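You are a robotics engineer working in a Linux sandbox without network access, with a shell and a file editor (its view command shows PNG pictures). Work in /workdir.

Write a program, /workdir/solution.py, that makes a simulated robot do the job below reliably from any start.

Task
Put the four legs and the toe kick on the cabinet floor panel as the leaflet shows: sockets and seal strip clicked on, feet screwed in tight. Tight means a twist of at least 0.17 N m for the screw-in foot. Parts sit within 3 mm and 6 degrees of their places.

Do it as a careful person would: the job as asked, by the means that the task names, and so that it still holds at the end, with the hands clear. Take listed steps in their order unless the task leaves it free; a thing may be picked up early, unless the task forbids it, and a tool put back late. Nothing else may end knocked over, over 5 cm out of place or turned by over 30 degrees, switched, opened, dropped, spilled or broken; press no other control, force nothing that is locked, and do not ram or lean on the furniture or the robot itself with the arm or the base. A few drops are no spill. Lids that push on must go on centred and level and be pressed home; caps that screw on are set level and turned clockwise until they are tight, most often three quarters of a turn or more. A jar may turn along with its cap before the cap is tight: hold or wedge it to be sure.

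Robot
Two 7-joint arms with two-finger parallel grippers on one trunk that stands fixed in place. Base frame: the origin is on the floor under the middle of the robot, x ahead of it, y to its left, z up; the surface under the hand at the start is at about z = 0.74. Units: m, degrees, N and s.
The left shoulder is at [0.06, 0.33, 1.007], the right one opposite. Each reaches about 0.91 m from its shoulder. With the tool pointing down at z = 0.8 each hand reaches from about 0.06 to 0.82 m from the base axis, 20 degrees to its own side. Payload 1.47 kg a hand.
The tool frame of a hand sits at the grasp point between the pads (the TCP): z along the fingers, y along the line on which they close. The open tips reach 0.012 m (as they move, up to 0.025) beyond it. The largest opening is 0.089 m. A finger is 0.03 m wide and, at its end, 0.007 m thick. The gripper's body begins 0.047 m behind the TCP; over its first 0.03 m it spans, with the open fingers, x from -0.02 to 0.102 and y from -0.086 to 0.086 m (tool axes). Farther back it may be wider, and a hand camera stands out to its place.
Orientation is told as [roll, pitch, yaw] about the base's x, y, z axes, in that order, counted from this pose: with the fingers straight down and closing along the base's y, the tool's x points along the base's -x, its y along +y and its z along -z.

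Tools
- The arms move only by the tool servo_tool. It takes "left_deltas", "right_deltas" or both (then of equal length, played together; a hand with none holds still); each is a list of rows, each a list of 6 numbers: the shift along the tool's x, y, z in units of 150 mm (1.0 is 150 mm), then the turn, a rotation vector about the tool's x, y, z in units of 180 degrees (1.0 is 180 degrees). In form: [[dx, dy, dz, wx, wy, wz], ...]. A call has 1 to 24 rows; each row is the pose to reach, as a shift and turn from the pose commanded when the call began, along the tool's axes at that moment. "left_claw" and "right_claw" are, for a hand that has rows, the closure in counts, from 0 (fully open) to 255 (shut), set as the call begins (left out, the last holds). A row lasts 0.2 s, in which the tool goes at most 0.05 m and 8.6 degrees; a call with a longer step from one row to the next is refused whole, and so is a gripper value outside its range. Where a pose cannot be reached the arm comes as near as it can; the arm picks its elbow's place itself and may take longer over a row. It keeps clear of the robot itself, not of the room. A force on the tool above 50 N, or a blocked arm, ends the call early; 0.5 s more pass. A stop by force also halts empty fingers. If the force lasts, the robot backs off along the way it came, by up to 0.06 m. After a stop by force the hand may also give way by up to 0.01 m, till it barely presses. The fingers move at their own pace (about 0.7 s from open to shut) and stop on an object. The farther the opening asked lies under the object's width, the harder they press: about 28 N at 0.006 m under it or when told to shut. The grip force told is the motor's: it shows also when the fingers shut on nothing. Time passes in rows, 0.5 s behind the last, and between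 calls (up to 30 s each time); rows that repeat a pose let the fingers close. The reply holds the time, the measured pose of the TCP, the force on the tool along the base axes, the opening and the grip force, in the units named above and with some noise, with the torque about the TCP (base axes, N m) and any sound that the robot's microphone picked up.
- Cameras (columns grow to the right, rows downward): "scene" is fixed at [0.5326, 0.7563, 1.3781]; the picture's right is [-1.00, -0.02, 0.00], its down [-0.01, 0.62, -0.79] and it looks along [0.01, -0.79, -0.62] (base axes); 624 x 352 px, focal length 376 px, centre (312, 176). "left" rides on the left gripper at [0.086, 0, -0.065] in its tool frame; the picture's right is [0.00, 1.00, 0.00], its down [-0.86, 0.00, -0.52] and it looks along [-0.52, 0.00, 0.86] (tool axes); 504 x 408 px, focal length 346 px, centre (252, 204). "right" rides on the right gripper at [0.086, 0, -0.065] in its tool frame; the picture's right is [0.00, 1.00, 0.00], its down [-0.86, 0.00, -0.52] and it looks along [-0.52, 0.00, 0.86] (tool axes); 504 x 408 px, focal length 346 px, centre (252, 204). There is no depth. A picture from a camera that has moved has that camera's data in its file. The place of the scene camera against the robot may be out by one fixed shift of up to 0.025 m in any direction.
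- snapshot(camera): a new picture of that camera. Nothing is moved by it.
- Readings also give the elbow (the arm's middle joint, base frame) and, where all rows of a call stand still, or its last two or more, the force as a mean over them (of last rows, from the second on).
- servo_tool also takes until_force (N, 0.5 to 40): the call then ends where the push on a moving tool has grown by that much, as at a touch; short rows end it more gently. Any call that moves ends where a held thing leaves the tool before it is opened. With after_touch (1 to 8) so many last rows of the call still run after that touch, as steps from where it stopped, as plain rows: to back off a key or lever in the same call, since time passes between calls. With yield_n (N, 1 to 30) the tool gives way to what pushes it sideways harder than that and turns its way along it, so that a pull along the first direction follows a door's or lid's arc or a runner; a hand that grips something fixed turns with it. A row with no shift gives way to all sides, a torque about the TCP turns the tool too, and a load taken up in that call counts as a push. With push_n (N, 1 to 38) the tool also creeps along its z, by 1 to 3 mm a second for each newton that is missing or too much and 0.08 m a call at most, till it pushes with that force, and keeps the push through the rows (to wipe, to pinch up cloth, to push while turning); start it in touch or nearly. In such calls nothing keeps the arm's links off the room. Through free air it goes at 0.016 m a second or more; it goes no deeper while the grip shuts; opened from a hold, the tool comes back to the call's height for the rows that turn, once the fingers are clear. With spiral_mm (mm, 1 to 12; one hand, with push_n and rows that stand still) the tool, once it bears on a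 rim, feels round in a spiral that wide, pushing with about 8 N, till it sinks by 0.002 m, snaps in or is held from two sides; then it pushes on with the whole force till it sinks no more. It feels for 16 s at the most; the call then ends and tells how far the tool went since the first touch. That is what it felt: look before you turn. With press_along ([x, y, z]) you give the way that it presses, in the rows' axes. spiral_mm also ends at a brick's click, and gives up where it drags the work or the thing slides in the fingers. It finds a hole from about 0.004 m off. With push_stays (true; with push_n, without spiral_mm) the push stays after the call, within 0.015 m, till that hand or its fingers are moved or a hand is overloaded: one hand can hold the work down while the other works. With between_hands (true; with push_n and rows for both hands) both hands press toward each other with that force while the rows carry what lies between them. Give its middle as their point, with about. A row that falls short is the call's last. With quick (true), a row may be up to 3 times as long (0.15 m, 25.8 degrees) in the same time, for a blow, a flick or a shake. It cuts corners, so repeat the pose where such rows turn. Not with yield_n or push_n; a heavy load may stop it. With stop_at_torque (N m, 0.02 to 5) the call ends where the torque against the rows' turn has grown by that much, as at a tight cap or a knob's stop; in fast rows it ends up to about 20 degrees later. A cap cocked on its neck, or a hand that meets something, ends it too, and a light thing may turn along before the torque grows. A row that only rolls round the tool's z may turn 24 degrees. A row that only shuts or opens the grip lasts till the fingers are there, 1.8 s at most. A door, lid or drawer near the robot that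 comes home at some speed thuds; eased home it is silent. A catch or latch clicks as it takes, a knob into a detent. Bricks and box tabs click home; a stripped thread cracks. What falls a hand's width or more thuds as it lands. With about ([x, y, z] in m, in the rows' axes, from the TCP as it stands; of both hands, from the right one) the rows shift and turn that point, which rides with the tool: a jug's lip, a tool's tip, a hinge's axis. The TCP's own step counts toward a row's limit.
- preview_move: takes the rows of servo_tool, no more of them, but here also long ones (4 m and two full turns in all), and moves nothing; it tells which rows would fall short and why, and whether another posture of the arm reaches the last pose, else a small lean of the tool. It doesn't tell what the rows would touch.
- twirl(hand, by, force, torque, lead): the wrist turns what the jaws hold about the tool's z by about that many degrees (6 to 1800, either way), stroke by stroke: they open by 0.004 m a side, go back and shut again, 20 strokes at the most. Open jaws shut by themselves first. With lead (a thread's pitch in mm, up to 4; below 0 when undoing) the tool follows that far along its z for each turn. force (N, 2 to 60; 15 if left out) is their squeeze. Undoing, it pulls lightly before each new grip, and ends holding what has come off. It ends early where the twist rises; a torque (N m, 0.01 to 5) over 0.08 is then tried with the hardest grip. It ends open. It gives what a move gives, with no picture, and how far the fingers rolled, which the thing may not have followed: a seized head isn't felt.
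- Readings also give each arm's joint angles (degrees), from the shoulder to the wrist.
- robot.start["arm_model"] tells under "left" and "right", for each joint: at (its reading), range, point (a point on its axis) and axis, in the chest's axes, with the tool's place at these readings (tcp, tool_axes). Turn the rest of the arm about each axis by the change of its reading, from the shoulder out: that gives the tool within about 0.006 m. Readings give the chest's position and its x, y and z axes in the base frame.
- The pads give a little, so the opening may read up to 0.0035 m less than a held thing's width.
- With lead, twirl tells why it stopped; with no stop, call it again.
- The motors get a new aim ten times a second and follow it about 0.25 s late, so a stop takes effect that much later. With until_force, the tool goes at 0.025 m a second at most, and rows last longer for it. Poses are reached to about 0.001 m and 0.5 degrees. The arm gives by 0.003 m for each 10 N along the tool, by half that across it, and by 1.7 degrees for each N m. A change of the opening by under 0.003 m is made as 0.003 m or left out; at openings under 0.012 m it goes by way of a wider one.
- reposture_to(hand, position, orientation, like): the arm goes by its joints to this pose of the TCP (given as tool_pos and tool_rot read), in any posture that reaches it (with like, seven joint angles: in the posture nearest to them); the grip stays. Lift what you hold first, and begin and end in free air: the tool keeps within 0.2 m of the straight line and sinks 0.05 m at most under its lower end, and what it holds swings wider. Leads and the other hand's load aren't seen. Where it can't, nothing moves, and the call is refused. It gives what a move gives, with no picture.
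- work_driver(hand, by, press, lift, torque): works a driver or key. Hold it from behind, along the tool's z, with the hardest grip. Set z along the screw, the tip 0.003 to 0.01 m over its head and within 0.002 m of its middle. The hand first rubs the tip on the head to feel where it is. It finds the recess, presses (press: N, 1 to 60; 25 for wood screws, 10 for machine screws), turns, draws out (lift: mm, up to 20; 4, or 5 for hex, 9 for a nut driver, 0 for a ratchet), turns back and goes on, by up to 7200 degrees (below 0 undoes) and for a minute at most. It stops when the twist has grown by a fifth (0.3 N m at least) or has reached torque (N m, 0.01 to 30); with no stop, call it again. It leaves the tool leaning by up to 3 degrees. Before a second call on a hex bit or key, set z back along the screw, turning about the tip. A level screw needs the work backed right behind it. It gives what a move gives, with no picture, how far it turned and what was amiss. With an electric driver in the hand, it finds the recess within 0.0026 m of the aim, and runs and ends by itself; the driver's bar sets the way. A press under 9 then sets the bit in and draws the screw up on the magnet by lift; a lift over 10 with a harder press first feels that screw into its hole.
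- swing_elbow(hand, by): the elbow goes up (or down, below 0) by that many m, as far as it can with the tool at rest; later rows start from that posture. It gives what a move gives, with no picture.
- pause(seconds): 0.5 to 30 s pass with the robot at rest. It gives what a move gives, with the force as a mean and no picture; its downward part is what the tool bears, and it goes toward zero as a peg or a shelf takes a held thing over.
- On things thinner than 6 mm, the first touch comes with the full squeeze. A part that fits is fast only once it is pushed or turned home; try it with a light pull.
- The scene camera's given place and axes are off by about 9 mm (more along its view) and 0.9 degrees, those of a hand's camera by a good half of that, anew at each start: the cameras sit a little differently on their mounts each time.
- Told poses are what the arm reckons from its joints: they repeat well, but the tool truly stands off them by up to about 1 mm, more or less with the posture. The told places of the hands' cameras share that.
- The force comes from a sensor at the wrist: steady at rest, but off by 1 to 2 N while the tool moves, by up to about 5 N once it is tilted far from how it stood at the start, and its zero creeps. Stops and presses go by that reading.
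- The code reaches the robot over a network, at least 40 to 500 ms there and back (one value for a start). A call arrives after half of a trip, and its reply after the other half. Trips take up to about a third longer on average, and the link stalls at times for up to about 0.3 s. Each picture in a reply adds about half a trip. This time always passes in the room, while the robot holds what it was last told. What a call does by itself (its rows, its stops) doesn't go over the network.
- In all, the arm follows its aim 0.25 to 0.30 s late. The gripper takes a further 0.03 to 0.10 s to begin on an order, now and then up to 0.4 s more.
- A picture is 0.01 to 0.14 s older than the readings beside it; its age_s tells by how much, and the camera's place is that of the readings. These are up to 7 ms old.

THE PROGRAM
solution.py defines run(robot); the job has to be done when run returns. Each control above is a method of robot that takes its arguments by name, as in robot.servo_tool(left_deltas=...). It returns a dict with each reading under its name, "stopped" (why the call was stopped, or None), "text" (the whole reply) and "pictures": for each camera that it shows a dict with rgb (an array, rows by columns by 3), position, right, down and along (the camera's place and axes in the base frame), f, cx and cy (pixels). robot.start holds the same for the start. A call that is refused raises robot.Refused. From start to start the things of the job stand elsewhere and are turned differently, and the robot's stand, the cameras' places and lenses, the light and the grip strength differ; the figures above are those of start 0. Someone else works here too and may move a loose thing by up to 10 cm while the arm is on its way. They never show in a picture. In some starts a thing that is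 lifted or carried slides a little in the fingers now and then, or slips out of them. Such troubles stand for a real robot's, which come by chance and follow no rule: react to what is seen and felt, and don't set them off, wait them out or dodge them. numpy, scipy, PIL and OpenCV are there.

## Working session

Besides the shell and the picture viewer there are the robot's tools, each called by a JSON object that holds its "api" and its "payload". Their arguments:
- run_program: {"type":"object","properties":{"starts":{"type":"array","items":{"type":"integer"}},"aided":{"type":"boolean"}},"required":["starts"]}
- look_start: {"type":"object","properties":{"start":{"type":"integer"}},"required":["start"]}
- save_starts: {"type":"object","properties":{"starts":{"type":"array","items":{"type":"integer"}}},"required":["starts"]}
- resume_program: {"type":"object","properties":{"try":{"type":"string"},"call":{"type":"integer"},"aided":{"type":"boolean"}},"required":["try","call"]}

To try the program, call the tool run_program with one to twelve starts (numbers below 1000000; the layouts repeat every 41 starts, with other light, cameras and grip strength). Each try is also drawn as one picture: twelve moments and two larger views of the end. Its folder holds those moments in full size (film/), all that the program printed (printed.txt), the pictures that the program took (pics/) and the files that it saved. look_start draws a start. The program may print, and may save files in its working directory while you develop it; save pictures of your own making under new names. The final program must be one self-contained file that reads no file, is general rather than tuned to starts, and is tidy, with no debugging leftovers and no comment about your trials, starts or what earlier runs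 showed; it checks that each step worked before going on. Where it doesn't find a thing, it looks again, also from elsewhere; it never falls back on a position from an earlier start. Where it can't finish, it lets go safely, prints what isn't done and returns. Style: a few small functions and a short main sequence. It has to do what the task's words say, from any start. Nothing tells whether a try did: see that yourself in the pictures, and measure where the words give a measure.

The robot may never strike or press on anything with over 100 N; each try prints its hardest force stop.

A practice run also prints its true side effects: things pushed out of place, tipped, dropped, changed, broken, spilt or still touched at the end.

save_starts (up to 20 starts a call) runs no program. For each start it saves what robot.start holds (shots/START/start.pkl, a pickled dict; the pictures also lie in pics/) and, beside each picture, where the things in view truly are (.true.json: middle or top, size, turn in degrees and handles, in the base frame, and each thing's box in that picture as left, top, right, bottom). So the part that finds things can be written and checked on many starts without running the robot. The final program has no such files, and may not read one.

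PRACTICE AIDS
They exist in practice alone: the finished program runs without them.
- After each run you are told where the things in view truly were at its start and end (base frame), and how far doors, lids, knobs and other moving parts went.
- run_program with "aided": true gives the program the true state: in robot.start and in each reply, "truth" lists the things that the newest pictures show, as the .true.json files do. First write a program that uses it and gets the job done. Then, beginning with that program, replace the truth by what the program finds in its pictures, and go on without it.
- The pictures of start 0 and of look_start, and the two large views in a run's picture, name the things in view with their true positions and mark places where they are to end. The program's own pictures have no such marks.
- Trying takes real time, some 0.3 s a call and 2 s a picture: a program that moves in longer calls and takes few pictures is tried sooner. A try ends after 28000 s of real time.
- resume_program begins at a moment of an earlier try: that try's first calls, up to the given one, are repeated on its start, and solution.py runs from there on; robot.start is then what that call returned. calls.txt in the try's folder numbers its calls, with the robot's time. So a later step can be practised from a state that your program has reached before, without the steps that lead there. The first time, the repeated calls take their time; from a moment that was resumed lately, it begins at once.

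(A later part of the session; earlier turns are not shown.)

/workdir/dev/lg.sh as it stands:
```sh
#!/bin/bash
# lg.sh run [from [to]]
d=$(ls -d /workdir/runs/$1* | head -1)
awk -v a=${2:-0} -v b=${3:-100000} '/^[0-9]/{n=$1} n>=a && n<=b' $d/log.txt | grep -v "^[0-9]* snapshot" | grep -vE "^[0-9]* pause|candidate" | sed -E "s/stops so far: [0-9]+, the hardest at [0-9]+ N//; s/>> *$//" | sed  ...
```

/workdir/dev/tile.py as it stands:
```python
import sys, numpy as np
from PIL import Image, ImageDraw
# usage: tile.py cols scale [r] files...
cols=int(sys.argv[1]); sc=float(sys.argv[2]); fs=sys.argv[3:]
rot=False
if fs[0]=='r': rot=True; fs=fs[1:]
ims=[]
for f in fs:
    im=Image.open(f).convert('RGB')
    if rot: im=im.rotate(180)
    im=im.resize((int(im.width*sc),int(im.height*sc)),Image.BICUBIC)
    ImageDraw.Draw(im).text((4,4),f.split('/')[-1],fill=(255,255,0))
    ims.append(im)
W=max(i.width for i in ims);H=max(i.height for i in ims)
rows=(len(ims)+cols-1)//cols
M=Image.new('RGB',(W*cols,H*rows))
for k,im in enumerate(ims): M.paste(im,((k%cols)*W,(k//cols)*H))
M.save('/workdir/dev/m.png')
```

{"api": "run_program", "payload": {"starts": [1,3,5,7,9,11,13,14,17,18,20,23], "aided": true}}

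```text
start 1: the program ran to its end; ended at 3706 s after 1468 calls; force stops 0; side effects: none; picture: runs/024_start1/film.png
truly, at the start (base frame, m): cabinet floor panel middle [0.637, -0.001, 0.749], turned -90.0 degrees; leg tube middle [0.512, -0.217, 0.782], turned -93.0 degrees; leg tube middle [0.59, -0.221, 0.782], turned -93.0 degrees; leg tube middle [0.667, -0.225, 0.782], turned -93.0 degrees; leg tube middle [0.745, -0.229, 0.782], turned -93.0 degrees; toe kick clip middle [0.712, 0.32, 0.768], turned -101.0 degrees; toe kick clip middle [0.695, 0.232, 0.768], turned -101.0 degrees; toe kick middle [0.64, 0.413, 0.796], turned 169.0 degrees; leg socket middle [0.515, 0.359, 0.766], turned -101.0 degrees; screw-in foot middle [0.507, -0.296, 0.768], turned -93.0 degrees; leg socket middle [0.498, 0.271, 0.766], turned -101.0 degrees; screw-in foot middle [0.585, -0.301, 0.768], turned -93.0 degrees; leg socket middle [0.605, 0.341, 0.766], turned -101.0 degrees; screw-in foot middle [0.663, -0.305, 0.768], turned -93.0 degrees; leg socket middle [0.588, 0.253, 0.766], turned -101.0 degrees; screw-in foot middle [0.741, -0.309, 0.768], turned -93.0 degrees
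truly, at the end (base frame, m): cabinet floor panel middle [0.637, -0.001, 0.749], turned -90.0 degrees; leg tube middle [0.737, 0.104, 0.8], turned -1.0 degrees; leg tube middle [0.738, -0.106, 0.8], turned 179.0 degrees; leg tube middle [0.582, 0.104, 0.8], turned 90.0 degrees; leg tube middle [0.583, -0.106, 0.8], turned -180.0 degrees; toe kick clip middle [0.577, -0.107, 0.79], turned -89.0 degrees; toe kick clip middle [0.577, 0.103, 0.79], turned 91.0 degrees; toe kick middle [0.545, -0.003, 0.806], turned -90.0 degrees; leg socket middle [0.737, 0.104, 0.764], turned -90.0 degrees; screw-in foot middle [0.737, 0.104, 0.836], turned -8.0 degrees; leg socket middle [0.738, -0.106, 0.764], turned -90.0 degrees; screw-in foot middle [0.738, -0.106, 0.836], turned 177.0 degrees; leg socket middle [0.582, 0.104, 0.764], turned 90.0 degrees; screw-in foot middle [0.582, 0.104, 0.836], turned 177.0 degrees; leg socket middle [0.583, -0.106, 0.764], turned 90.0 degrees; screw-in foot middle [0.583, -0.106, 0.836], turned 88.0 degrees
Trying again: the socket was let go for practice.
Trying again: the socket was let go for practice.
Trying again: the tube was let go for practice.
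Trying again: the tube was let go for practice.
Trying again: the clip was let go for practice.
Trying again: the fingers shut to 0.000 m on the clip.
Trying again: the foot was let go for practice.
Trying again: the fingers shut to 0.000 m on the foot.
Trying again: the seal strip was let go for practice.
Trying again: the seal strip lay too close to other things and is put down in the open.
All parts are in their places.

start 3: the program ran to its end; ended at 1777 s after 866 calls; force stops 0; side effects: none; picture: runs/024_start3/film.png
truly, at the start (base frame, m): cabinet floor panel middle [0.422, -0.003, 0.749], turned -93.0 degrees; leg tube middle [0.304, -0.238, 0.782], turned -89.0 degrees; leg tube middle [0.382, -0.237, 0.782], turned -89.0 degrees; leg tube middle [0.46, -0.235, 0.782], turned -89.0 degrees; leg tube middle [0.538, -0.233, 0.782], turned -89.0 degrees; toe kick clip middle [0.488, 0.33, 0.768], turned -90.0 degrees; toe kick clip middle [0.489, 0.24, 0.768], turned -90.0 degrees; toe kick middle [0.398, 0.407, 0.796], turned -180.0 degrees; leg socket middle [0.287, 0.329, 0.766], turned -90.0 degrees; screw-in foot middle [0.306, -0.318, 0.768], turned -89.0 degrees; leg socket middle [0.288, 0.239, 0.766], turned -90.0 degrees; screw-in foot middle [0.384, -0.316, 0.768], turned -89.0 degrees; leg socket middle [0.379, 0.329, 0.766], turned -90.0 degrees; screw-in foot middle [0.462, -0.315, 0.768], turned -89.0 degrees; leg socket middle [0.38, 0.239, 0.766], turned -90.0 degrees; screw-in foot middle [0.54, -0.313, 0.768], turned -89.0 degrees
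truly, at the end (base frame, m): cabinet floor panel middle [0.422, -0.003, 0.749], turned -93.0 degrees; leg tube middle [0.362, -0.106, 0.8], turned 176.0 degrees; leg tube middle [0.46, -0.235, 0.782], turned -89.0 degrees; leg tube middle [0.429, -0.176, 0.757], turned 88.0 degrees; toe kick middle [0.398, 0.407, 0.796], turned -180.0 degrees; leg socket middle [0.517, -0.113, 0.764], turned -93.0 degrees; screw-in foot middle [0.306, -0.318, 0.768], turned -89.0 degrees; leg socket middle [0.372, 0.104, 0.765], turned 87.0 degrees; screw-in foot middle [0.384, -0.317, 0.768], turned -89.0 degrees; leg socket middle [0.526, 0.097, 0.765], turned 87.0 degrees; leg socket middle [0.362, -0.106, 0.765], turned 87.0 degrees; seal strip middle [0.425, -0.399, 0.774], turned 1.0 degrees; socket board middle [0.399, 0.319, 0.75], turned -90.0 degrees; leg board middle [0.423, -0.314, 0.758], turned -89.0 degrees
Trying again: the socket was let go for practice.
Trying again: the socket was let go for practice.
Trying again: the tube was let go for practice.
Trying again: the tube was let go for practice.
Trying again: the tube was let go for practice.
Trying again: the fingers met something on the way down to the tube.
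Trying again: the fingers met something on the way down to the tube.
Trying again: the fingers met something on the way down to the tube.
Giving up: the fingers met something on the way down to the tube.
Not done: 2 x tube.
Not done: 2 x clip.
Not done: 4 x foot.
Not done: 1 x toe kick.
Not done: 1 x seal strip.

start 5: the program ran to its end; ended at 4251 s after 1768 calls; force stops 1, the hardest at 50 N; side effects: none; picture: runs/024_start5/film.png
truly, at the start (base frame, m): cabinet floor panel middle [0.582, 0.004, 0.749], turned -89.0 degrees; leg tube middle [0.537, -0.214, 0.782], turned -91.0 degrees; leg tube middle [0.615, -0.215, 0.782], turned -91.0 degrees; leg tube middle [0.693, -0.217, 0.782], turned -91.0 degrees; toe kick clip middle [0.66, 0.306, 0.768], turned -90.0 degrees; toe kick clip middle [0.661, 0.216, 0.768], turned -90.0 degrees; toe kick middle [0.571, 0.382, 0.796], turned -180.0 degrees; leg socket middle [0.459, 0.304, 0.766], turned -90.0 degrees; screw-in foot middle [0.457, -0.293, 0.768], turned -91.0 degrees; leg socket middle [0.46, 0.214, 0.766], turned -90.0 degrees; screw-in foot middle [0.535, -0.294, 0.768], turned -91.0 degrees; leg socket middle [0.551, 0.305, 0.766], turned -90.0 degrees; screw-in foot middle [0.613, -0.295, 0.768], turned -91.0 degrees; leg socket middle [0.552, 0.215, 0.766], turned -90.0 degrees; screw-in foot middle [0.691, -0.296, 0.768], turned -91.0 degrees; seal strip middle [0.573, -0.378, 0.774], turned -1.0 degrees
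truly, at the end (base frame, m): cabinet floor panel middle [0.582, 0.005, 0.749], turned -90.0 degrees; leg tube middle [0.682, -0.1, 0.8], turned -91.0 degrees; leg tube middle [0.682, 0.11, 0.8], turned -1.0 degrees; leg tube middle [0.527, -0.101, 0.8], turned 179.0 degrees; leg tube middle [0.527, 0.11, 0.8], turned 179.0 degrees; toe kick clip middle [0.52, 0.11, 0.79], turned -90.0 degrees; toe kick clip middle [0.521, -0.101, 0.79], turned -90.0 degrees; toe kick middle [0.487, 0.005, 0.806], turned -90.0 degrees; leg socket middle [0.527, -0.1, 0.764], turned -90.0 degrees; screw-in foot middle [0.682, 0.11, 0.836], turned 172.0 degrees; leg socket middle [0.527, 0.11, 0.765], turned 90.0 degrees; screw-in foot middle [0.682, -0.1, 0.836], turned 80.0 degrees; leg socket middle [0.682, 0.11, 0.765], turned 90.0 degrees; screw-in foot middle [0.527, 0.11, 0.836], turned -127.0 degrees; leg socket middle [0.682, -0.1, 0.765], turned -90.0 degrees; screw-in foot middle [0.527, -0.101, 0.836], turned -123.0 degrees
Trying again: the socket was let go for practice.
Trying again: the socket slipped out of the fingers.
Trying again: the socket was let go for practice.
Trying again: the socket slipped out of the fingers.
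Trying again: the socket was let go for practice.
Trying again: the tube was let go for practice.
Trying again: the fingers met something on the way down to the tube.
Trying again: the fingers met something on the way down to the tube.
Trying again: the tube slipped out of the fingers.
Trying again: the tube was let go for practice.
Trying again: the clip was let go for practice.
Trying again: the foot was let go for practice.
Trying again: the seal strip was let go for practice.
Trying again: the fingers met something on the way down to the seal strip.
Trying again: the fingers met something on the way down to the seal strip.
Trying again: the fingers met something on the way down to the seal strip.
Giving up: the fingers met something on the way down to the seal strip.
Not done: 1 x seal strip.

start 7: the program ran to its end; ended at 3897 s after 1724 calls; force stops 0; side effects: none; picture: runs/024_start7/film.png
truly, at the start (base frame, m): cabinet floor panel middle [0.636, 0.005, 0.749], turned -90.0 degrees; leg tube middle [0.507, -0.246, 0.782], turned -90.0 degrees; leg tube middle [0.585, -0.246, 0.782], turned -90.0 degrees; leg tube middle [0.663, -0.245, 0.782], turned -90.0 degrees; leg tube middle [0.741, -0.244, 0.782], turned -90.0 degrees; toe kick clip middle [0.71, 0.338, 0.768], turned -91.0 degrees; toe kick clip middle [0.707, 0.248, 0.768], turned -91.0 degrees; toe kick middle [0.623, 0.417, 0.796], turned 179.0 degrees; leg socket middle [0.509, 0.343, 0.766], turned -91.0 degrees; screw-in foot middle [0.507, -0.326, 0.768], turned -90.0 degrees; leg socket middle [0.507, 0.253, 0.766], turned -91.0 degrees; screw-in foot middle [0.585, -0.326, 0.768], turned -90.0 degrees; leg socket middle [0.601, 0.34, 0.766], turned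 -91.0 degrees; screw-in foot middle [0.663, -0.325, 0.768], turned -90.0 degrees; leg socket middle [0.599, 0.25, 0.766], turned -91.0 degrees; screw-in foot middle [0.741, -0.324, 0.768], turned -90.0 degrees
truly, at the end (base frame, m): cabinet floor panel middle [0.637, 0.005, 0.749], turned -90.0 degrees; leg tube middle [0.582, 0.11, 0.8], turned 179.0 degrees; leg tube middle [0.737, 0.11, 0.8], turned -1.0 degrees; leg tube middle [0.737, -0.1, 0.8], turned -91.0 degrees; toe kick middle [0.543, 0.006, 0.806], turned -90.0 degrees; leg socket middle [0.582, 0.11, 0.764], turned 90.0 degrees; screw-in foot middle [0.737, 0.11, 0.836], turned 176.0 degrees; leg socket middle [0.737, -0.1, 0.765], turned -90.0 degrees; screw-in foot middle [0.737, -0.1, 0.836], turned 173.0 degrees; screw-in foot middle [0.582, 0.11, 0.836], turned 171.0 degrees; leg socket middle [0.737, 0.11, 0.764], turned -90.0 degrees; screw-in foot middle [0.582, -0.1, 0.836], turned 83.0 degrees; seal strip middle [0.57, -0.058, 0.839], turned 52.0 degrees
Trying again: the socket was let go for practice.
Trying again: the tube was let go for practice.
Trying again: the tube lay too close to other things and is put down in the open.
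Trying again: the tube was let go for practice.
Trying again: the clip was let go for practice.
Trying again: the clip was let go for practice.
Trying again: the seal strip was let go for practice.
Trying again: no seal strip is found that can be taken.
Trying again: no seal strip is found that can be taken.
Trying again: no seal strip is found that can be taken.
Giving up: no seal strip is found that can be taken.
Not done: 1 x seal strip.

start 9: the program ran to its end; ended at 3250 s after 1341 calls; force stops 0; side effects: none; picture: runs/024_start9/film.png
truly, at the start (base frame, m): cabinet floor panel middle [0.583, 0.038, 0.749], turned -91.0 degrees; leg tube middle [0.457, -0.198, 0.782], turned -87.0 degrees; leg tube middle [0.535, -0.194, 0.782], turned -87.0 degrees; leg tube middle [0.612, -0.191, 0.782], turned -87.0 degrees; leg tube middle [0.69, -0.187, 0.782], turned -87.0 degrees; toe kick clip middle [0.647, 0.378, 0.768], turned -93.0 degrees; toe kick clip middle [0.642, 0.288, 0.768], turned -93.0 degrees; toe kick middle [0.562, 0.46, 0.796], turned 177.0 degrees; leg socket middle [0.446, 0.389, 0.766], turned -93.0 degrees; screw-in foot middle [0.461, -0.278, 0.768], turned -87.0 degrees; leg socket middle [0.441, 0.299, 0.766], turned -93.0 degrees; screw-in foot middle [0.539, -0.274, 0.768], turned -87.0 degrees; leg socket middle [0.538, 0.384, 0.766], turned -93.0 degrees; screw-in foot middle [0.616, -0.27, 0.768], turned -87.0 degrees; leg socket middle [0.533, 0.294, 0.766], turned -93.0 degrees; screw-in foot middle [0.694, -0.267, 0.768], turned -87.0 degrees
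truly, at the end (base frame, m): cabinet floor panel middle [0.584, 0.038, 0.749], turned -91.0 degrees; leg tube middle [0.531, 0.144, 0.8], turned -91.0 degrees; leg tube middle [0.685, 0.142, 0.8], turned -2.0 degrees; leg tube middle [0.683, -0.068, 0.8], turned -92.0 degrees; leg tube middle [0.528, -0.066, 0.8], turned 88.0 degrees; toe kick clip middle [0.525, 0.144, 0.79], turned -91.0 degrees; toe kick clip middle [0.522, -0.066, 0.79], turned -91.0 degrees; toe kick middle [0.491, 0.04, 0.806], turned -91.0 degrees; leg socket middle [0.528, -0.066, 0.764], turned -91.0 degrees; screw-in foot middle [0.683, -0.068, 0.836], turned 80.0 degrees; leg socket middle [0.683, -0.068, 0.765], turned -91.0 degrees; screw-in foot middle [0.685, 0.142, 0.836], turned 174.0 degrees; leg socket middle [0.685, 0.142, 0.764], turned 89.0 degrees; screw-in foot middle [0.528, -0.066, 0.836], turned 80.0 degrees; leg socket middle [0.53, 0.144, 0.764], turned -91.0 degrees; screw-in foot middle [0.531, 0.144, 0.836], turned -65.0 degrees
Trying again: the tube was let go for practice.
Trying again: the fingers met something on the way down to the tube.
Trying again: the fingers met something on the way down to the tube.
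Trying again: the fingers met something on the way down to the tube.
Trying again: the tube was let go for practice.
Trying again: no tube is found that can be taken.
Trying again: the foot was let go for practice.
Trying again: the foot was let go for practice.
Trying again: the seal strip was let go for practice.
All parts are in their places.

start 11: the program ran to its end; ended at 2935 s after 1384 calls; force stops 0; side effects: none; picture: runs/024_start11/film.png
truly, at the start (base frame, m): cabinet floor panel middle [0.615, 0.007, 0.749], turned -91.0 degrees; leg tube middle [0.508, -0.227, 0.782], turned -90.0 degrees; leg tube middle [0.586, -0.227, 0.782], turned -90.0 degrees; leg tube middle [0.664, -0.227, 0.782], turned -90.0 degrees; leg tube middle [0.742, -0.227, 0.782], turned -90.0 degrees; toe kick clip middle [0.696, 0.336, 0.768], turned -88.0 degrees; toe kick clip middle [0.699, 0.246, 0.768], turned -88.0 degrees; toe kick middle [0.605, 0.41, 0.796], turned -178.0 degrees; leg socket middle [0.496, 0.33, 0.766], turned -88.0 degrees; screw-in foot middle [0.508, -0.307, 0.768], turned -90.0 degrees; leg socket middle [0.499, 0.24, 0.766], turned -88.0 degrees; screw-in foot middle [0.586, -0.307, 0.768], turned -90.0 degrees; leg socket middle [0.588, 0.333, 0.766], turned -88.0 degrees; screw-in foot middle [0.664, -0.307, 0.768], turned -90.0 degrees; leg socket middle [0.59, 0.243, 0.766], turned -88.0 degrees; screw-in foot middle [0.742, -0.307, 0.768], turned -90.0 degrees
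truly, at the end (base frame, m): cabinet floor panel middle [0.616, 0.007, 0.749], turned -91.0 degrees; leg tube middle [0.718, 0.11, 0.8], turned -2.0 degrees; leg tube middle [0.562, 0.113, 0.8], turned -92.0 degrees; toe kick clip middle [0.556, 0.113, 0.79], turned -91.0 degrees; toe kick middle [0.605, 0.41, 0.796], turned -178.0 degrees; leg socket middle [0.562, 0.113, 0.765], turned 89.0 degrees; screw-in foot middle [0.562, 0.113, 0.837], turned -39.0 degrees; leg socket middle [0.717, 0.11, 0.765], turned -91.0 degrees
Trying again: the clip was let go for practice.
Trying again: the foot was let go for practice.
Trying again: the foot slipped out of the fingers.
Trying again: the foot was let go for practice.
Trying again: the foot lay too close to other things and is put down in the open.
Trying again: the foot lay too close to other things and is put down in the open.
Trying again: no foot is found that can be taken.
Trying again: no foot is found that can be taken.
Trying again: no foot is found that can be taken.
Trying again: no foot is found that can be taken.
Giving up: no foot is found that can be taken.
Not done: 1 x foot.
Not done: 1 x toe kick.
Not done: 1 x seal strip.

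start 13: the program ran to its end; ended at 3107 s after 1595 calls; force stops 0; side effects: none; picture: runs/024_start13/film.png
truly, at the start (base frame, m): cabinet floor panel middle [0.612, 0.117, 0.749], turned -97.0 degrees; leg tube middle [0.508, -0.127, 0.782], turned -90.0 degrees; leg tube middle [0.586, -0.127, 0.782], turned -90.0 degrees; leg tube middle [0.664, -0.127, 0.782], turned -90.0 degrees; leg tube middle [0.742, -0.127, 0.782], turned -90.0 degrees; toe kick clip middle [0.702, 0.435, 0.768], turned -92.0 degrees; toe kick clip middle [0.699, 0.345, 0.768], turned -92.0 degrees; toe kick middle [0.615, 0.515, 0.796], turned 178.0 degrees; leg socket middle [0.501, 0.442, 0.766], turned -92.0 degrees; screw-in foot middle [0.508, -0.207, 0.768], turned -90.0 degrees; leg socket middle [0.498, 0.352, 0.766], turned -92.0 degrees; screw-in foot middle [0.586, -0.207, 0.768], turned -90.0 degrees; leg socket middle [0.593, 0.438, 0.766], turned -92.0 degrees; screw-in foot middle [0.664, -0.207, 0.768], turned -90.0 degrees; leg socket middle [0.59, 0.349, 0.766], turned -92.0 degrees; screw-in foot middle [0.742, -0.207, 0.768], turned -90.0 degrees
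truly, at the end (base frame, m): cabinet floor panel middle [0.612, 0.117, 0.749], turned -97.0 degrees; leg tube middle [0.7, 0.001, 0.8], turned -8.0 degrees; leg tube middle [0.57, 0.229, 0.8], turned 83.0 degrees; leg tube middle [0.724, 0.21, 0.8], turned -8.0 degrees; leg tube middle [0.546, 0.02, 0.8], turned 173.0 degrees; toe kick clip middle [0.565, 0.23, 0.79], turned -101.0 degrees; toe kick clip middle [0.54, 0.021, 0.79], turned -102.0 degrees; toe kick middle [0.521, 0.132, 0.806], turned -97.0 degrees; leg socket middle [0.546, 0.02, 0.764], turned -97.0 degrees; screw-in foot middle [0.7, 0.001, 0.836], turned 159.0 degrees; leg socket middle [0.699, 0.001, 0.764], turned -97.0 degrees; screw-in foot middle [0.57, 0.229, 0.836], turned -14.0 degrees; leg socket middle [0.57, 0.228, 0.764], turned 83.0 degrees; screw-in foot middle [0.724, 0.21, 0.836], turned -164.0 degrees; leg socket middle [0.724, 0.21, 0.764], turned -97.0 degrees; screw-in foot middle [0.546, 0.02, 0.836], turned -14.0 degrees
Trying again: the clip was let go for practice.
Trying again: the clip was let go for practice.
Trying again: the foot was let go for practice.
Trying again: the foot was let go for practice.
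Trying again: the foot was let go for practice.
Trying again: the seal strip was let go for practice.
Trying again: the fingers met something on the way down to the seal strip.
Trying again: the fingers met something on the way down to the seal strip.
Trying again: the seal strip does not sit right in its place.
Giving up: the seal strip does not sit right in its place.
Not done: 1 x seal strip.

start 14: the program ran to its end; ended at 3528 s after 1484 calls; force stops 0; side effects: none; picture: runs/024_start14/film.png
truly, at the start (base frame, m): cabinet floor panel middle [0.548, 0.048, 0.749], turned -89.0 degrees; leg tube middle [0.458, -0.177, 0.782], turned -90.0 degrees; leg tube middle [0.536, -0.177, 0.782], turned -90.0 degrees; leg tube middle [0.614, -0.177, 0.782], turned -90.0 degrees; leg tube middle [0.692, -0.177, 0.782], turned -90.0 degrees; toe kick clip middle [0.663, 0.363, 0.768], turned -89.0 degrees; toe kick clip middle [0.665, 0.273, 0.768], turned -89.0 degrees; toe kick middle [0.572, 0.438, 0.796], turned -179.0 degrees; leg socket middle [0.393, 0.374, 0.757], turned -90.0 degrees; screw-in foot middle [0.458, -0.257, 0.768], turned -90.0 degrees; leg socket middle [0.465, 0.268, 0.766], turned -89.0 degrees; screw-in foot middle [0.536, -0.257, 0.768], turned -90.0 degrees; leg socket middle [0.554, 0.36, 0.766], turned -89.0 degrees; screw-in foot middle [0.614, -0.257, 0.768], turned -90.0 degrees; leg socket middle [0.557, 0.27, 0.766], turned -89.0 degrees; screw-in foot middle [0.692, -0.257, 0.768], turned -90.0 degrees
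truly, at the end (base frame, m): cabinet floor panel middle [0.548, 0.053, 0.749], turned -88.0 degrees; leg tube middle [0.496, -0.054, 0.8], turned -179.0 degrees; leg tube middle [0.645, 0.161, 0.8], turned 1.0 degrees; leg tube middle [0.651, -0.049, 0.8], turned 1.0 degrees; leg tube middle [0.49, 0.156, 0.8], turned 1.0 degrees; toe kick clip middle [0.49, -0.054, 0.79], turned -88.0 degrees; toe kick clip middle [0.484, 0.156, 0.79], turned -87.0 degrees; toe kick middle [0.454, 0.05, 0.806], turned -88.0 degrees; leg socket middle [0.651, -0.049, 0.764], turned -88.0 degrees; screw-in foot middle [0.651, -0.049, 0.836], turned 25.0 degrees; leg socket middle [0.49, 0.156, 0.765], turned -88.0 degrees; screw-in foot middle [0.645, 0.161, 0.836], turned 174.0 degrees; leg socket middle [0.645, 0.161, 0.765], turned -88.0 degrees; screw-in foot middle [0.496, -0.054, 0.836], turned -65.0 degrees; leg socket middle [0.496, -0.054, 0.765], turned 92.0 degrees; screw-in foot middle [0.49, 0.156, 0.836], turned -66.0 degrees
Trying again: the socket was let go for practice.
Trying again: the tube was let go for practice.
Trying again: the tube was let go for practice.
Trying again: the tube was let go for practice.
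Trying again: the clip was let go for practice.
Trying again: the foot was let go for practice.
Trying again: the foot was let go for practice.
Trying again: the foot was let go for practice.
Trying again: the seal strip was let go for practice.
Trying again: the fingers met something on the way down to the seal strip.
Trying again: the fingers met something on the way down to the seal strip.
Trying again: the fingers met something on the way down to the seal strip.
Giving up: the fingers met something on the way down to the seal strip.
Not done: 1 x seal strip.

start 17: the program ran to its end; ended at 2244 s after 1087 calls; force stops 0; side effects: none; picture: runs/024_start17/film.png
truly, at the start (base frame, m): cabinet floor panel middle [0.46, 0.049, 0.749], turned -94.0 degrees; leg tube middle [0.364, -0.186, 0.782], turned -93.0 degrees; leg tube middle [0.442, -0.19, 0.782], turned -93.0 degrees; leg tube middle [0.52, -0.194, 0.782], turned -93.0 degrees; leg tube middle [0.598, -0.198, 0.782], turned -93.0 degrees; toe kick clip middle [0.571, 0.368, 0.768], turned -96.0 degrees; toe kick clip middle [0.562, 0.278, 0.768], turned -96.0 degrees; toe kick middle [0.49, 0.454, 0.796], turned 174.0 degrees; leg socket middle [0.371, 0.389, 0.766], turned -96.0 degrees; screw-in foot middle [0.36, -0.266, 0.768], turned -93.0 degrees; leg socket middle [0.362, 0.299, 0.766], turned -96.0 degrees; screw-in foot middle [0.438, -0.27, 0.768], turned -93.0 degrees; leg socket middle [0.463, 0.379, 0.766], turned -96.0 degrees; screw-in foot middle [0.516, -0.274, 0.768], turned -93.0 degrees; leg socket middle [0.453, 0.29, 0.766], turned -96.0 degrees; screw-in foot middle [0.594, -0.278, 0.768], turned -93.0 degrees
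truly, at the end (base frame, m): cabinet floor panel middle [0.46, 0.049, 0.749], turned -93.0 degrees; leg tube middle [0.411, 0.157, 0.8], turned 87.0 degrees; leg tube middle [0.398, -0.053, 0.8], turned -95.0 degrees; leg tube middle [0.566, 0.148, 0.8], turned -5.0 degrees; leg tube middle [0.553, -0.062, 0.8], turned -94.0 degrees; toe kick clip middle [0.392, -0.052, 0.79], turned -95.0 degrees; toe kick clip middle [0.405, 0.158, 0.79], turned -95.0 degrees; toe kick middle [0.366, 0.056, 0.806], turned -94.0 degrees; leg socket middle [0.553, -0.062, 0.765], turned -93.0 degrees; screw-in foot middle [0.411, 0.157, 0.836], turned 170.0 degrees; leg socket middle [0.411, 0.157, 0.764], turned -93.0 degrees; screw-in foot middle [0.398, -0.053, 0.836], turned 79.0 degrees; leg socket middle [0.566, 0.148, 0.765], turned 87.0 degrees; screw-in foot middle [0.566, 0.148, 0.836], turned -163.0 degrees; leg socket middle [0.398, -0.053, 0.764], turned 87.0 degrees; screw-in foot middle [0.553, -0.062, 0.836], turned -71.0 degrees
Trying again: the foot was let go for practice.
Trying again: the foot lay too close to other things and is put down in the open.
Trying again: the foot was let go for practice.
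Trying again: the foot was let go for practice.
Trying again: the seal strip was let go for practice.
All parts are in their places.

start 18: the program ran to its end; ended at 2122 s after 1085 calls; force stops 1, the hardest at 50 N; side effects: none; picture: runs/024_start18/film.png
truly, at the start (base frame, m): cabinet floor panel middle [0.507, -0.007, 0.749], turned -90.0 degrees; leg tube middle [0.408, -0.227, 0.782], turned -90.0 degrees; leg tube middle [0.486, -0.227, 0.782], turned -90.0 degrees; leg tube middle [0.564, -0.227, 0.782], turned -90.0 degrees; leg tube middle [0.642, -0.227, 0.782], turned -90.0 degrees; toe kick clip middle [0.616, 0.338, 0.768], turned -90.0 degrees; toe kick clip middle [0.616, 0.248, 0.768], turned -90.0 degrees; toe kick middle [0.528, 0.416, 0.796], turned 180.0 degrees; leg socket middle [0.415, 0.339, 0.766], turned -90.0 degrees; screw-in foot middle [0.408, -0.307, 0.768], turned -90.0 degrees; leg socket middle [0.415, 0.249, 0.766], turned -90.0 degrees; screw-in foot middle [0.486, -0.307, 0.768], turned -90.0 degrees; leg socket middle [0.507, 0.339, 0.766], turned -90.0 degrees; screw-in foot middle [0.564, -0.307, 0.768], turned -90.0 degrees; leg socket middle [0.507, 0.249, 0.766], turned -90.0 degrees; screw-in foot middle [0.642, -0.307, 0.768], turned -90.0 degrees
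truly, at the end (base frame, m): cabinet floor panel middle [0.507, -0.006, 0.749], turned -90.0 degrees; leg tube middle [0.606, -0.112, 0.8], turned -91.0 degrees; leg tube middle [0.608, 0.098, 0.8], turned -1.0 degrees; leg tube middle [0.453, 0.099, 0.8], turned 180.0 degrees; leg tube middle [0.452, -0.111, 0.8], turned 90.0 degrees; toe kick clip middle [0.447, 0.099, 0.79], turned -89.0 degrees; toe kick middle [0.414, -0.006, 0.806], turned -90.0 degrees; screw-in foot middle [0.453, 0.099, 0.836], turned 172.0 degrees; leg socket middle [0.606, -0.112, 0.764], turned 90.0 degrees; screw-in foot middle [0.606, -0.112, 0.836], turned -38.0 degrees; leg socket middle [0.608, 0.098, 0.764], turned 90.0 degrees; screw-in foot middle [0.608, 0.098, 0.836], turned 171.0 degrees; leg socket middle [0.453, 0.099, 0.764], turned 90.0 degrees; screw-in foot middle [0.452, -0.111, 0.836], turned 113.0 degrees; seal strip middle [0.41, -0.006, 0.853], turned 90.0 degrees; socket board middle [0.528, 0.329, 0.75], turned -90.0 degrees
Trying again: the tube was let go for practice.
Trying again: the tube was let go for practice.
Trying again: the foot was let go for practice.
Trying again: the foot was let go for practice.
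Trying again: the seal strip was let go for practice.
Trying again: the fingers met something on the way down to the seal strip.
All parts are in their places.

start 20: the program ran to its end; ended at 2386 s after 1165 calls; force stops 0; side effects: none; picture: runs/024_start20/film.png
truly, at the start (base frame, m): cabinet floor panel middle [0.389, 0.006, 0.749], turned 90.0 degrees; leg tube middle [0.313, -0.232, 0.782], turned -95.0 degrees; leg tube middle [0.391, -0.238, 0.782], turned -95.0 degrees; leg tube middle [0.468, -0.245, 0.782], turned -95.0 degrees; leg tube middle [0.546, -0.251, 0.782], turned -95.0 degrees; toe kick clip middle [0.53, 0.322, 0.768], turned -88.0 degrees; toe kick clip middle [0.533, 0.232, 0.768], turned -88.0 degrees; toe kick middle [0.439, 0.397, 0.796], turned -178.0 degrees; leg socket middle [0.329, 0.316, 0.766], turned -88.0 degrees; screw-in foot middle [0.306, -0.311, 0.768], turned -95.0 degrees; leg socket middle [0.332, 0.226, 0.766], turned -88.0 degrees; screw-in foot middle [0.384, -0.318, 0.768], turned -95.0 degrees; leg socket middle [0.421, 0.319, 0.766], turned -88.0 degrees; screw-in foot middle [0.462, -0.324, 0.768], turned -95.0 degrees; leg socket middle [0.424, 0.229, 0.766], turned -88.0 degrees; screw-in foot middle [0.539, -0.331, 0.768], turned -95.0 degrees
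truly, at the end (base frame, m): cabinet floor panel middle [0.389, 0.007, 0.749], turned 90.0 degrees; leg tube middle [0.289, 0.112, 0.8], turned 89.0 degrees; leg tube middle [0.288, -0.098, 0.8], turned -91.0 degrees; leg tube middle [0.443, -0.099, 0.8], turned -90.0 degrees; leg tube middle [0.444, 0.111, 0.8], turned -90.0 degrees; toe kick clip middle [0.449, 0.111, 0.79], turned 90.0 degrees; toe kick clip middle [0.45, -0.099, 0.79], turned 90.0 degrees; toe kick middle [0.482, 0.006, 0.806], turned 90.0 degrees; leg socket middle [0.444, 0.111, 0.765], turned 90.0 degrees; screw-in foot middle [0.443, -0.099, 0.836], turned 81.0 degrees; leg socket middle [0.289, 0.112, 0.764], turned -90.0 degrees; screw-in foot middle [0.289, 0.112, 0.836], turned -38.0 degrees; leg socket middle [0.443, -0.099, 0.764], turned -90.0 degrees; screw-in foot middle [0.288, -0.098, 0.836], turned 173.0 degrees; leg socket middle [0.288, -0.098, 0.764], turned 90.0 degrees; screw-in foot middle [0.444, 0.111, 0.836], turned -96.0 degrees
Trying again: the clip was let go for practice.
Trying again: the foot was let go for practice.
Trying again: the foot is not seen between the fingers.
Trying again: the foot was let go for practice.
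Trying again: the foot was let go for practice.
Trying again: the foot was let go for practice.
Trying again: the seal strip was let go for practice.
All parts are in their places.

start 23: the program ran to its end; ended at 2735 s after 1246 calls; force stops 0; side effects: none; picture: runs/024_start23/film.png
truly, at the start (base frame, m): cabinet floor panel middle [0.633, -0.034, 0.749], turned -87.0 degrees; leg tube middle [0.51, -0.273, 0.782], turned -91.0 degrees; leg tube middle [0.588, -0.274, 0.782], turned -91.0 degrees; leg tube middle [0.666, -0.275, 0.782], turned -91.0 degrees; leg tube middle [0.744, -0.276, 0.782], turned -91.0 degrees; toe kick clip middle [0.717, 0.278, 0.768], turned -94.0 degrees; toe kick clip middle [0.711, 0.189, 0.768], turned -94.0 degrees; toe kick middle [0.634, 0.362, 0.796], turned 176.0 degrees; leg socket middle [0.517, 0.293, 0.766], turned -94.0 degrees; screw-in foot middle [0.509, -0.353, 0.768], turned -91.0 degrees; leg socket middle [0.51, 0.203, 0.766], turned -94.0 degrees; screw-in foot middle [0.587, -0.354, 0.768], turned -91.0 degrees; leg socket middle [0.609, 0.286, 0.766], turned -94.0 degrees; screw-in foot middle [0.665, -0.355, 0.768], turned -91.0 degrees; leg socket middle [0.602, 0.196, 0.766], turned -94.0 degrees; screw-in foot middle [0.743, -0.356, 0.768], turned -91.0 degrees
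truly, at the end (base frame, m): cabinet floor panel middle [0.634, -0.033, 0.749], turned -88.0 degrees; leg tube middle [0.575, 0.069, 0.8], turned 92.0 degrees; leg tube middle [0.73, 0.076, 0.8], turned 1.0 degrees; leg tube middle [0.584, -0.141, 0.8], turned 92.0 degrees; leg tube middle [0.739, -0.134, 0.8], turned 1.0 degrees; toe kick clip middle [0.569, 0.069, 0.79], turned -86.0 degrees; toe kick clip middle [0.578, -0.141, 0.79], turned -86.0 degrees; toe kick middle [0.541, -0.038, 0.806], turned -87.0 degrees; leg socket middle [0.584, -0.141, 0.764], turned -88.0 degrees; screw-in foot middle [0.584, -0.141, 0.836], turned -5.0 degrees; leg socket middle [0.739, -0.134, 0.764], turned -88.0 degrees; screw-in foot middle [0.575, 0.069, 0.836], turned 176.0 degrees; leg socket middle [0.575, 0.069, 0.765], turned 92.0 degrees; screw-in foot middle [0.73, 0.076, 0.836], turned 118.0 degrees; leg socket middle [0.73, 0.076, 0.764], turned -88.0 degrees; screw-in foot middle [0.739, -0.134, 0.836], turned 82.0 degrees
Trying again: the tube was let go for practice.
Trying again: the tube was let go for practice.
Trying again: the tube was let go for practice.
Trying again: the foot was let go for practice.
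Trying again: the seal strip was let go for practice.
Trying again: no seal strip is found that can be taken.
Trying again: no seal strip is found that can be taken.
Trying again: no seal strip is found that can be taken.
Giving up: no seal strip is found that can be taken.
Not done: 1 x seal strip.
```

```bash
cd /workdir; cat dev/n.sh; for s in 3 9 5; do echo == $s; awk '/^[0-9]/{n=$1} /^#/{print n, $0}' runs/024_start$s/log.txt | grep -E "DROP|TROUBLE|inspect|REFUSED|=====|loose" | grep -B4 -E "met something" | cut -c1-210; done
```

```text
n () 
{ 
    awk '/^[0-9]/{n=$1} /^#/{print n, $0}' runs/$1/log.txt | awk -v a=$2 -v b=$3 '$1>=a && $1<=b' | grep -vE "candidate|# off|follow|STATE|stray [a-z ]+ 0\." | cut -c1-${4:-150}
}
== 3
666 # DROP tube [493.4 -145.5 926.8 | -0.4 -0.1 47.3]
668 # TROUBLE the tube was let go for practice
710 # inspect tube 1.45 [390.7 -174.5 757.0 | 90.3 -9.0 -92.1] 90
715 # loose tube [-0.3 0.2 -0.8 | -0.1 0.6 0.6] 0.54
717 # TROUBLE the fingers met something on the way down to the tube
758 # inspect tube 1.42 [390.9 -174.4 756.6 | 90.5 3.5 -92.2] 91
764 # loose tube [0.1 0.7 -0.9 | 0.3 2.1 0.1] 0.45
766 # TROUBLE the fingers met something on the way down to the tube
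807 # inspect tube 1.41 [391.0 -174.6 756.7 | 90.5 2.3 -92.2] 90
812 # loose tube [-2.5 0.8 -1.0 | 0.1 -0.1 0.1] 0.48
814 # TROUBLE the fingers met something on the way down to the tube
855 # inspect tube 1.4 [390.9 -174.5 756.4 | 90.6 3.0 -92.2] 91
860 # loose tube [-0.3 1.2 -1.3 | 0.1 -0.7 -0.4] 0.41
862 # TROUBLE the fingers met something on the way down to the tube
== 9
255 # ===== tube left cost 1.6 [534.9 -195.8 819.3 | 0.0 0.0 3.1] -> [-105.0 100.0 79.0 | 0.0 0.0 180.0] lean 7
260 # loose tube [-1.0 1.4 -0.1 | -0.0 0.0 -0.1] 0.71
285 # ===== handover tube left cost 2.9 [497.6 -135.9 757.4 | 89.4 -8.4 -88.9] [2.9 16.2 -49.8 | 180.0 89.4 80.0] [-0.0 0.0 -7.6 | 180.0 0.0 165.0]
290 # loose tube [0.7 -0.1 -0.9 | 1.4 0.5 -0.2] 0.35
292 # TROUBLE the fingers met something on the way down to the tube
334 # inspect tube 1.22 [497.5 -135.3 758.1 | 89.6 22.6 -88.4] 90
334 # ===== handover tube right cost 6.7 [497.5 -135.3 758.1 | 89.6 22.6 -88.4] [-5.6 15.4 -49.9 | -180.0 -89.6 -70.0] [0.0 -0.0 -7.6 | 180.0 0.0 -75.0]
340 # loose tube [-1.1 0.1 0.8 | 1.1 -0.4 -0.4] 0.51
342 # TROUBLE the fingers met something on the way down to the tube
383 # inspect tube 1.21 [497.7 -135.3 756.8 | 90.9 21.8 -87.8] 91
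383 # ===== handover tube right cost 6.5 [497.7 -135.3 756.8 | 90.9 21.8 -87.8] [-5.6 15.4 -50.2 | 0.0 89.2 -70.0] [0.0 0.0 -7.6 | 180.0 0.0 15.0]
388 # loose tube [-1.3 1.1 -0.3 | 0.7 -0.8 0.4] 0.56
390 # TROUBLE the fingers met something on the way down to the tube
== 5
716 # TROUBLE the tube was let go for practice
759 # inspect tube 1.47 [813.0 -265.1 756.9 | 89.9 6.6 10.4] 90
759 # ===== handover tube left cost 6.8 [813.0 -265.1 756.9 | 89.9 6.6 10.4] [-5.6 15.4 -50.0 | -180.0 89.9 110.0] [-0.0 -0.0 -7.6 | -180.0 0.0 -165.0]
763 # loose tube [-0.0 -0.4 0.5 | 0.3 0.0 -1.1] 0.74
765 # TROUBLE the fingers met something on the way down to the tube
807 # inspect tube 1.39 [813.6 -264.9 756.8 | 90.1 10.1 10.7] 90
807 # ===== handover tube left cost 8.1 [813.6 -264.9 756.8 | 90.1 10.1 10.7] [-5.6 15.4 -50.0 | 0.0 -89.9 110.0] [0.0 -0.0 -7.6 | 180.0 0.0 -75.0]
810 # loose tube [0.4 0.3 0.1 | -0.0 -0.1 -0.6] 0.77
812 # TROUBLE the fingers met something on the way down to the tube
--
1576 # TROUBLE the seal strip was let go for practice
1618 # inspect seal strip 1.68 [543.8 -255.9 773.3 | -0.2 -0.0 29.0] 0
1618 # ===== seal strip right cost 0.7 [543.8 -255.9 773.3 | -0.2 -0.0 29.0] -> [0.0 -97.7 100.0 | 0.0 0.0 180.0] lean 0
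1621 # loose seal strip [-7.1 0.7 -0.9 | 12.4 -3.9 -1.0] 0.8
1623 # TROUBLE the fingers met something on the way down to the seal strip
1665 # inspect seal strip 1.62 [543.8 -256.1 773.3 | -0.1 -0.0 28.9] 0
1665 # ===== seal strip right cost 3.7 [543.8 -256.1 773.3 | -0.1 -0.0 28.9] -> [0.0 -97.7 100.0 | 0.0 0.0 180.0] lean 0
1668 # loose seal strip [-6.9 0.7 -0.7 | 12.4 -4.0 -1.0] 0.81
1670 # TROUBLE the fingers met something on the way down to the seal strip
1712 # inspect seal strip 1.62 [543.5 -255.8 773.4 | 1.2 0.0 29.0] 1
1712 # ===== seal strip right cost 4.5 [543.5 -255.8 773.4 | 1.2 0.0 29.0] -> [0.0 -97.7 100.0 | 0.0 0.0 180.0] lean 28
1715 # loose seal strip [-7.1 0.1 -1.0 | 11.2 -4.1 -1.0] 0.81
1717 # TROUBLE the fingers met something on the way down to the seal strip
1759 # inspect seal strip 1.67 [543.9 -255.9 773.4 | 0.8 0.0 29.0] 1
1759 # ===== seal strip right cost 6.7 [543.9 -255.9 773.4 | 0.8 0.0 29.0] -> [0.0 -97.7 100.0 | 0.0 0.0 180.0] lean 0
1762 # loose seal strip [-7.0 0.5 -0.9 | 11.7 -4.2 -1.0] 0.8
1764 # TROUBLE the fingers met something on the way down to the seal strip
```

```bash
cd /workdir; W=200 dev/lg.sh 024_start3 715 717; W=200 dev/lg.sh 024_start9 290 292; W=200 dev/lg.sh 024_start5 763 765;  W=200 dev/lg.sh 024_start5 1622 1623; python3 dev/tile.py 4 1 runs/024_start3/fit_0710* runs/024_start3/fit_0715* runs/024_start9/fit_0290* runs/024_start5/fit_0763* runs/024_start5/fit_1621* runs/024_start5/fit_1618_*_inspect.jpg 2>&1 | tail -1
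```

```text
# loose tube [-0.3 0.2 -0.8 | -0.1 0.6 0.6] 0.54
716 L_claw=105,L=5 t=1367.2 | [0.4097,-0.178,0.8067] [-5.7,0.0,178.5] [1.1,0.3,-0.9] [-0.02,0.13,0.01] 0.0527
717 until_force=6,L=7 t=1369.3 | [0.4079,-0.1779,0.7849] [-5.1,-0.3,178.5] [0.8,0.4,0.0] [0.0,0.06,0.01] 0.0527 >> row 7: TOUCH; cmd=line
# TROUBLE the fingers met something on the way down to the tube
# loose tube [0.7 -0.1 -0.9 | 1.4 0.5 -0.2] 0.35
291 R_claw=105,R=5 t=582.0 | [0.5483,-0.1367,0.8092] [-1.8,1.5,-178.4] [0.0,-0.7,0.0] [0.12,0.03,-0.02] 0.0528
292 until_force=6,R=7 t=584.3 | [0.5485,-0.1362,0.7838] [-1.7,1.4,-178.5] [-0.5,-0.7,1.2] [0.04,0.05,-0.02] 0.0528 >> row 7: TOUCH; cmd=line
# TROUBLE the fingers met something on the way down to the tube
# loose tube [-0.0 -0.4 0.5 | 0.3 0.0 -1.1] 0.74
764 R_claw=105,R=5 t=1682.5 | [0.7938,-0.2189,0.8074] [12.4,0.2,-79.6] [0.5,-0.3,0.4] [0.04,0.1,0.03] 0.0529 
765 until_force=6,R=8 t=1684.8 | [0.7985,-0.2184,0.7892] [12.4,0.2,-79.6] [0.5,-0.3,0.1] [0.04,0.1,0.03] 0.0529 >>  / row 7: TOUCH; cmd=line
# TROUBLE the fingers met something on the way down to the tube
1622 R_claw=151,R=18 t=3817.1 | [0.5414,-0.2677,0.8186] [-12.3,3.9,-152.1] [0.3,-0.2,0.6] [0.01,0.1,-0.01] 0.0363 
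1623 until_force=6,R=8 t=3819.6 | [0.5385,-0.2628,0.7894] [-12.2,3.8,-152.1] [0.3,-0.3,1.7] [0.03,0.07,0.0] 0.0363 >>  / row 8: TOUCH; cmd=line
# TROUBLE the fingers met something on the way down to the seal strip
```

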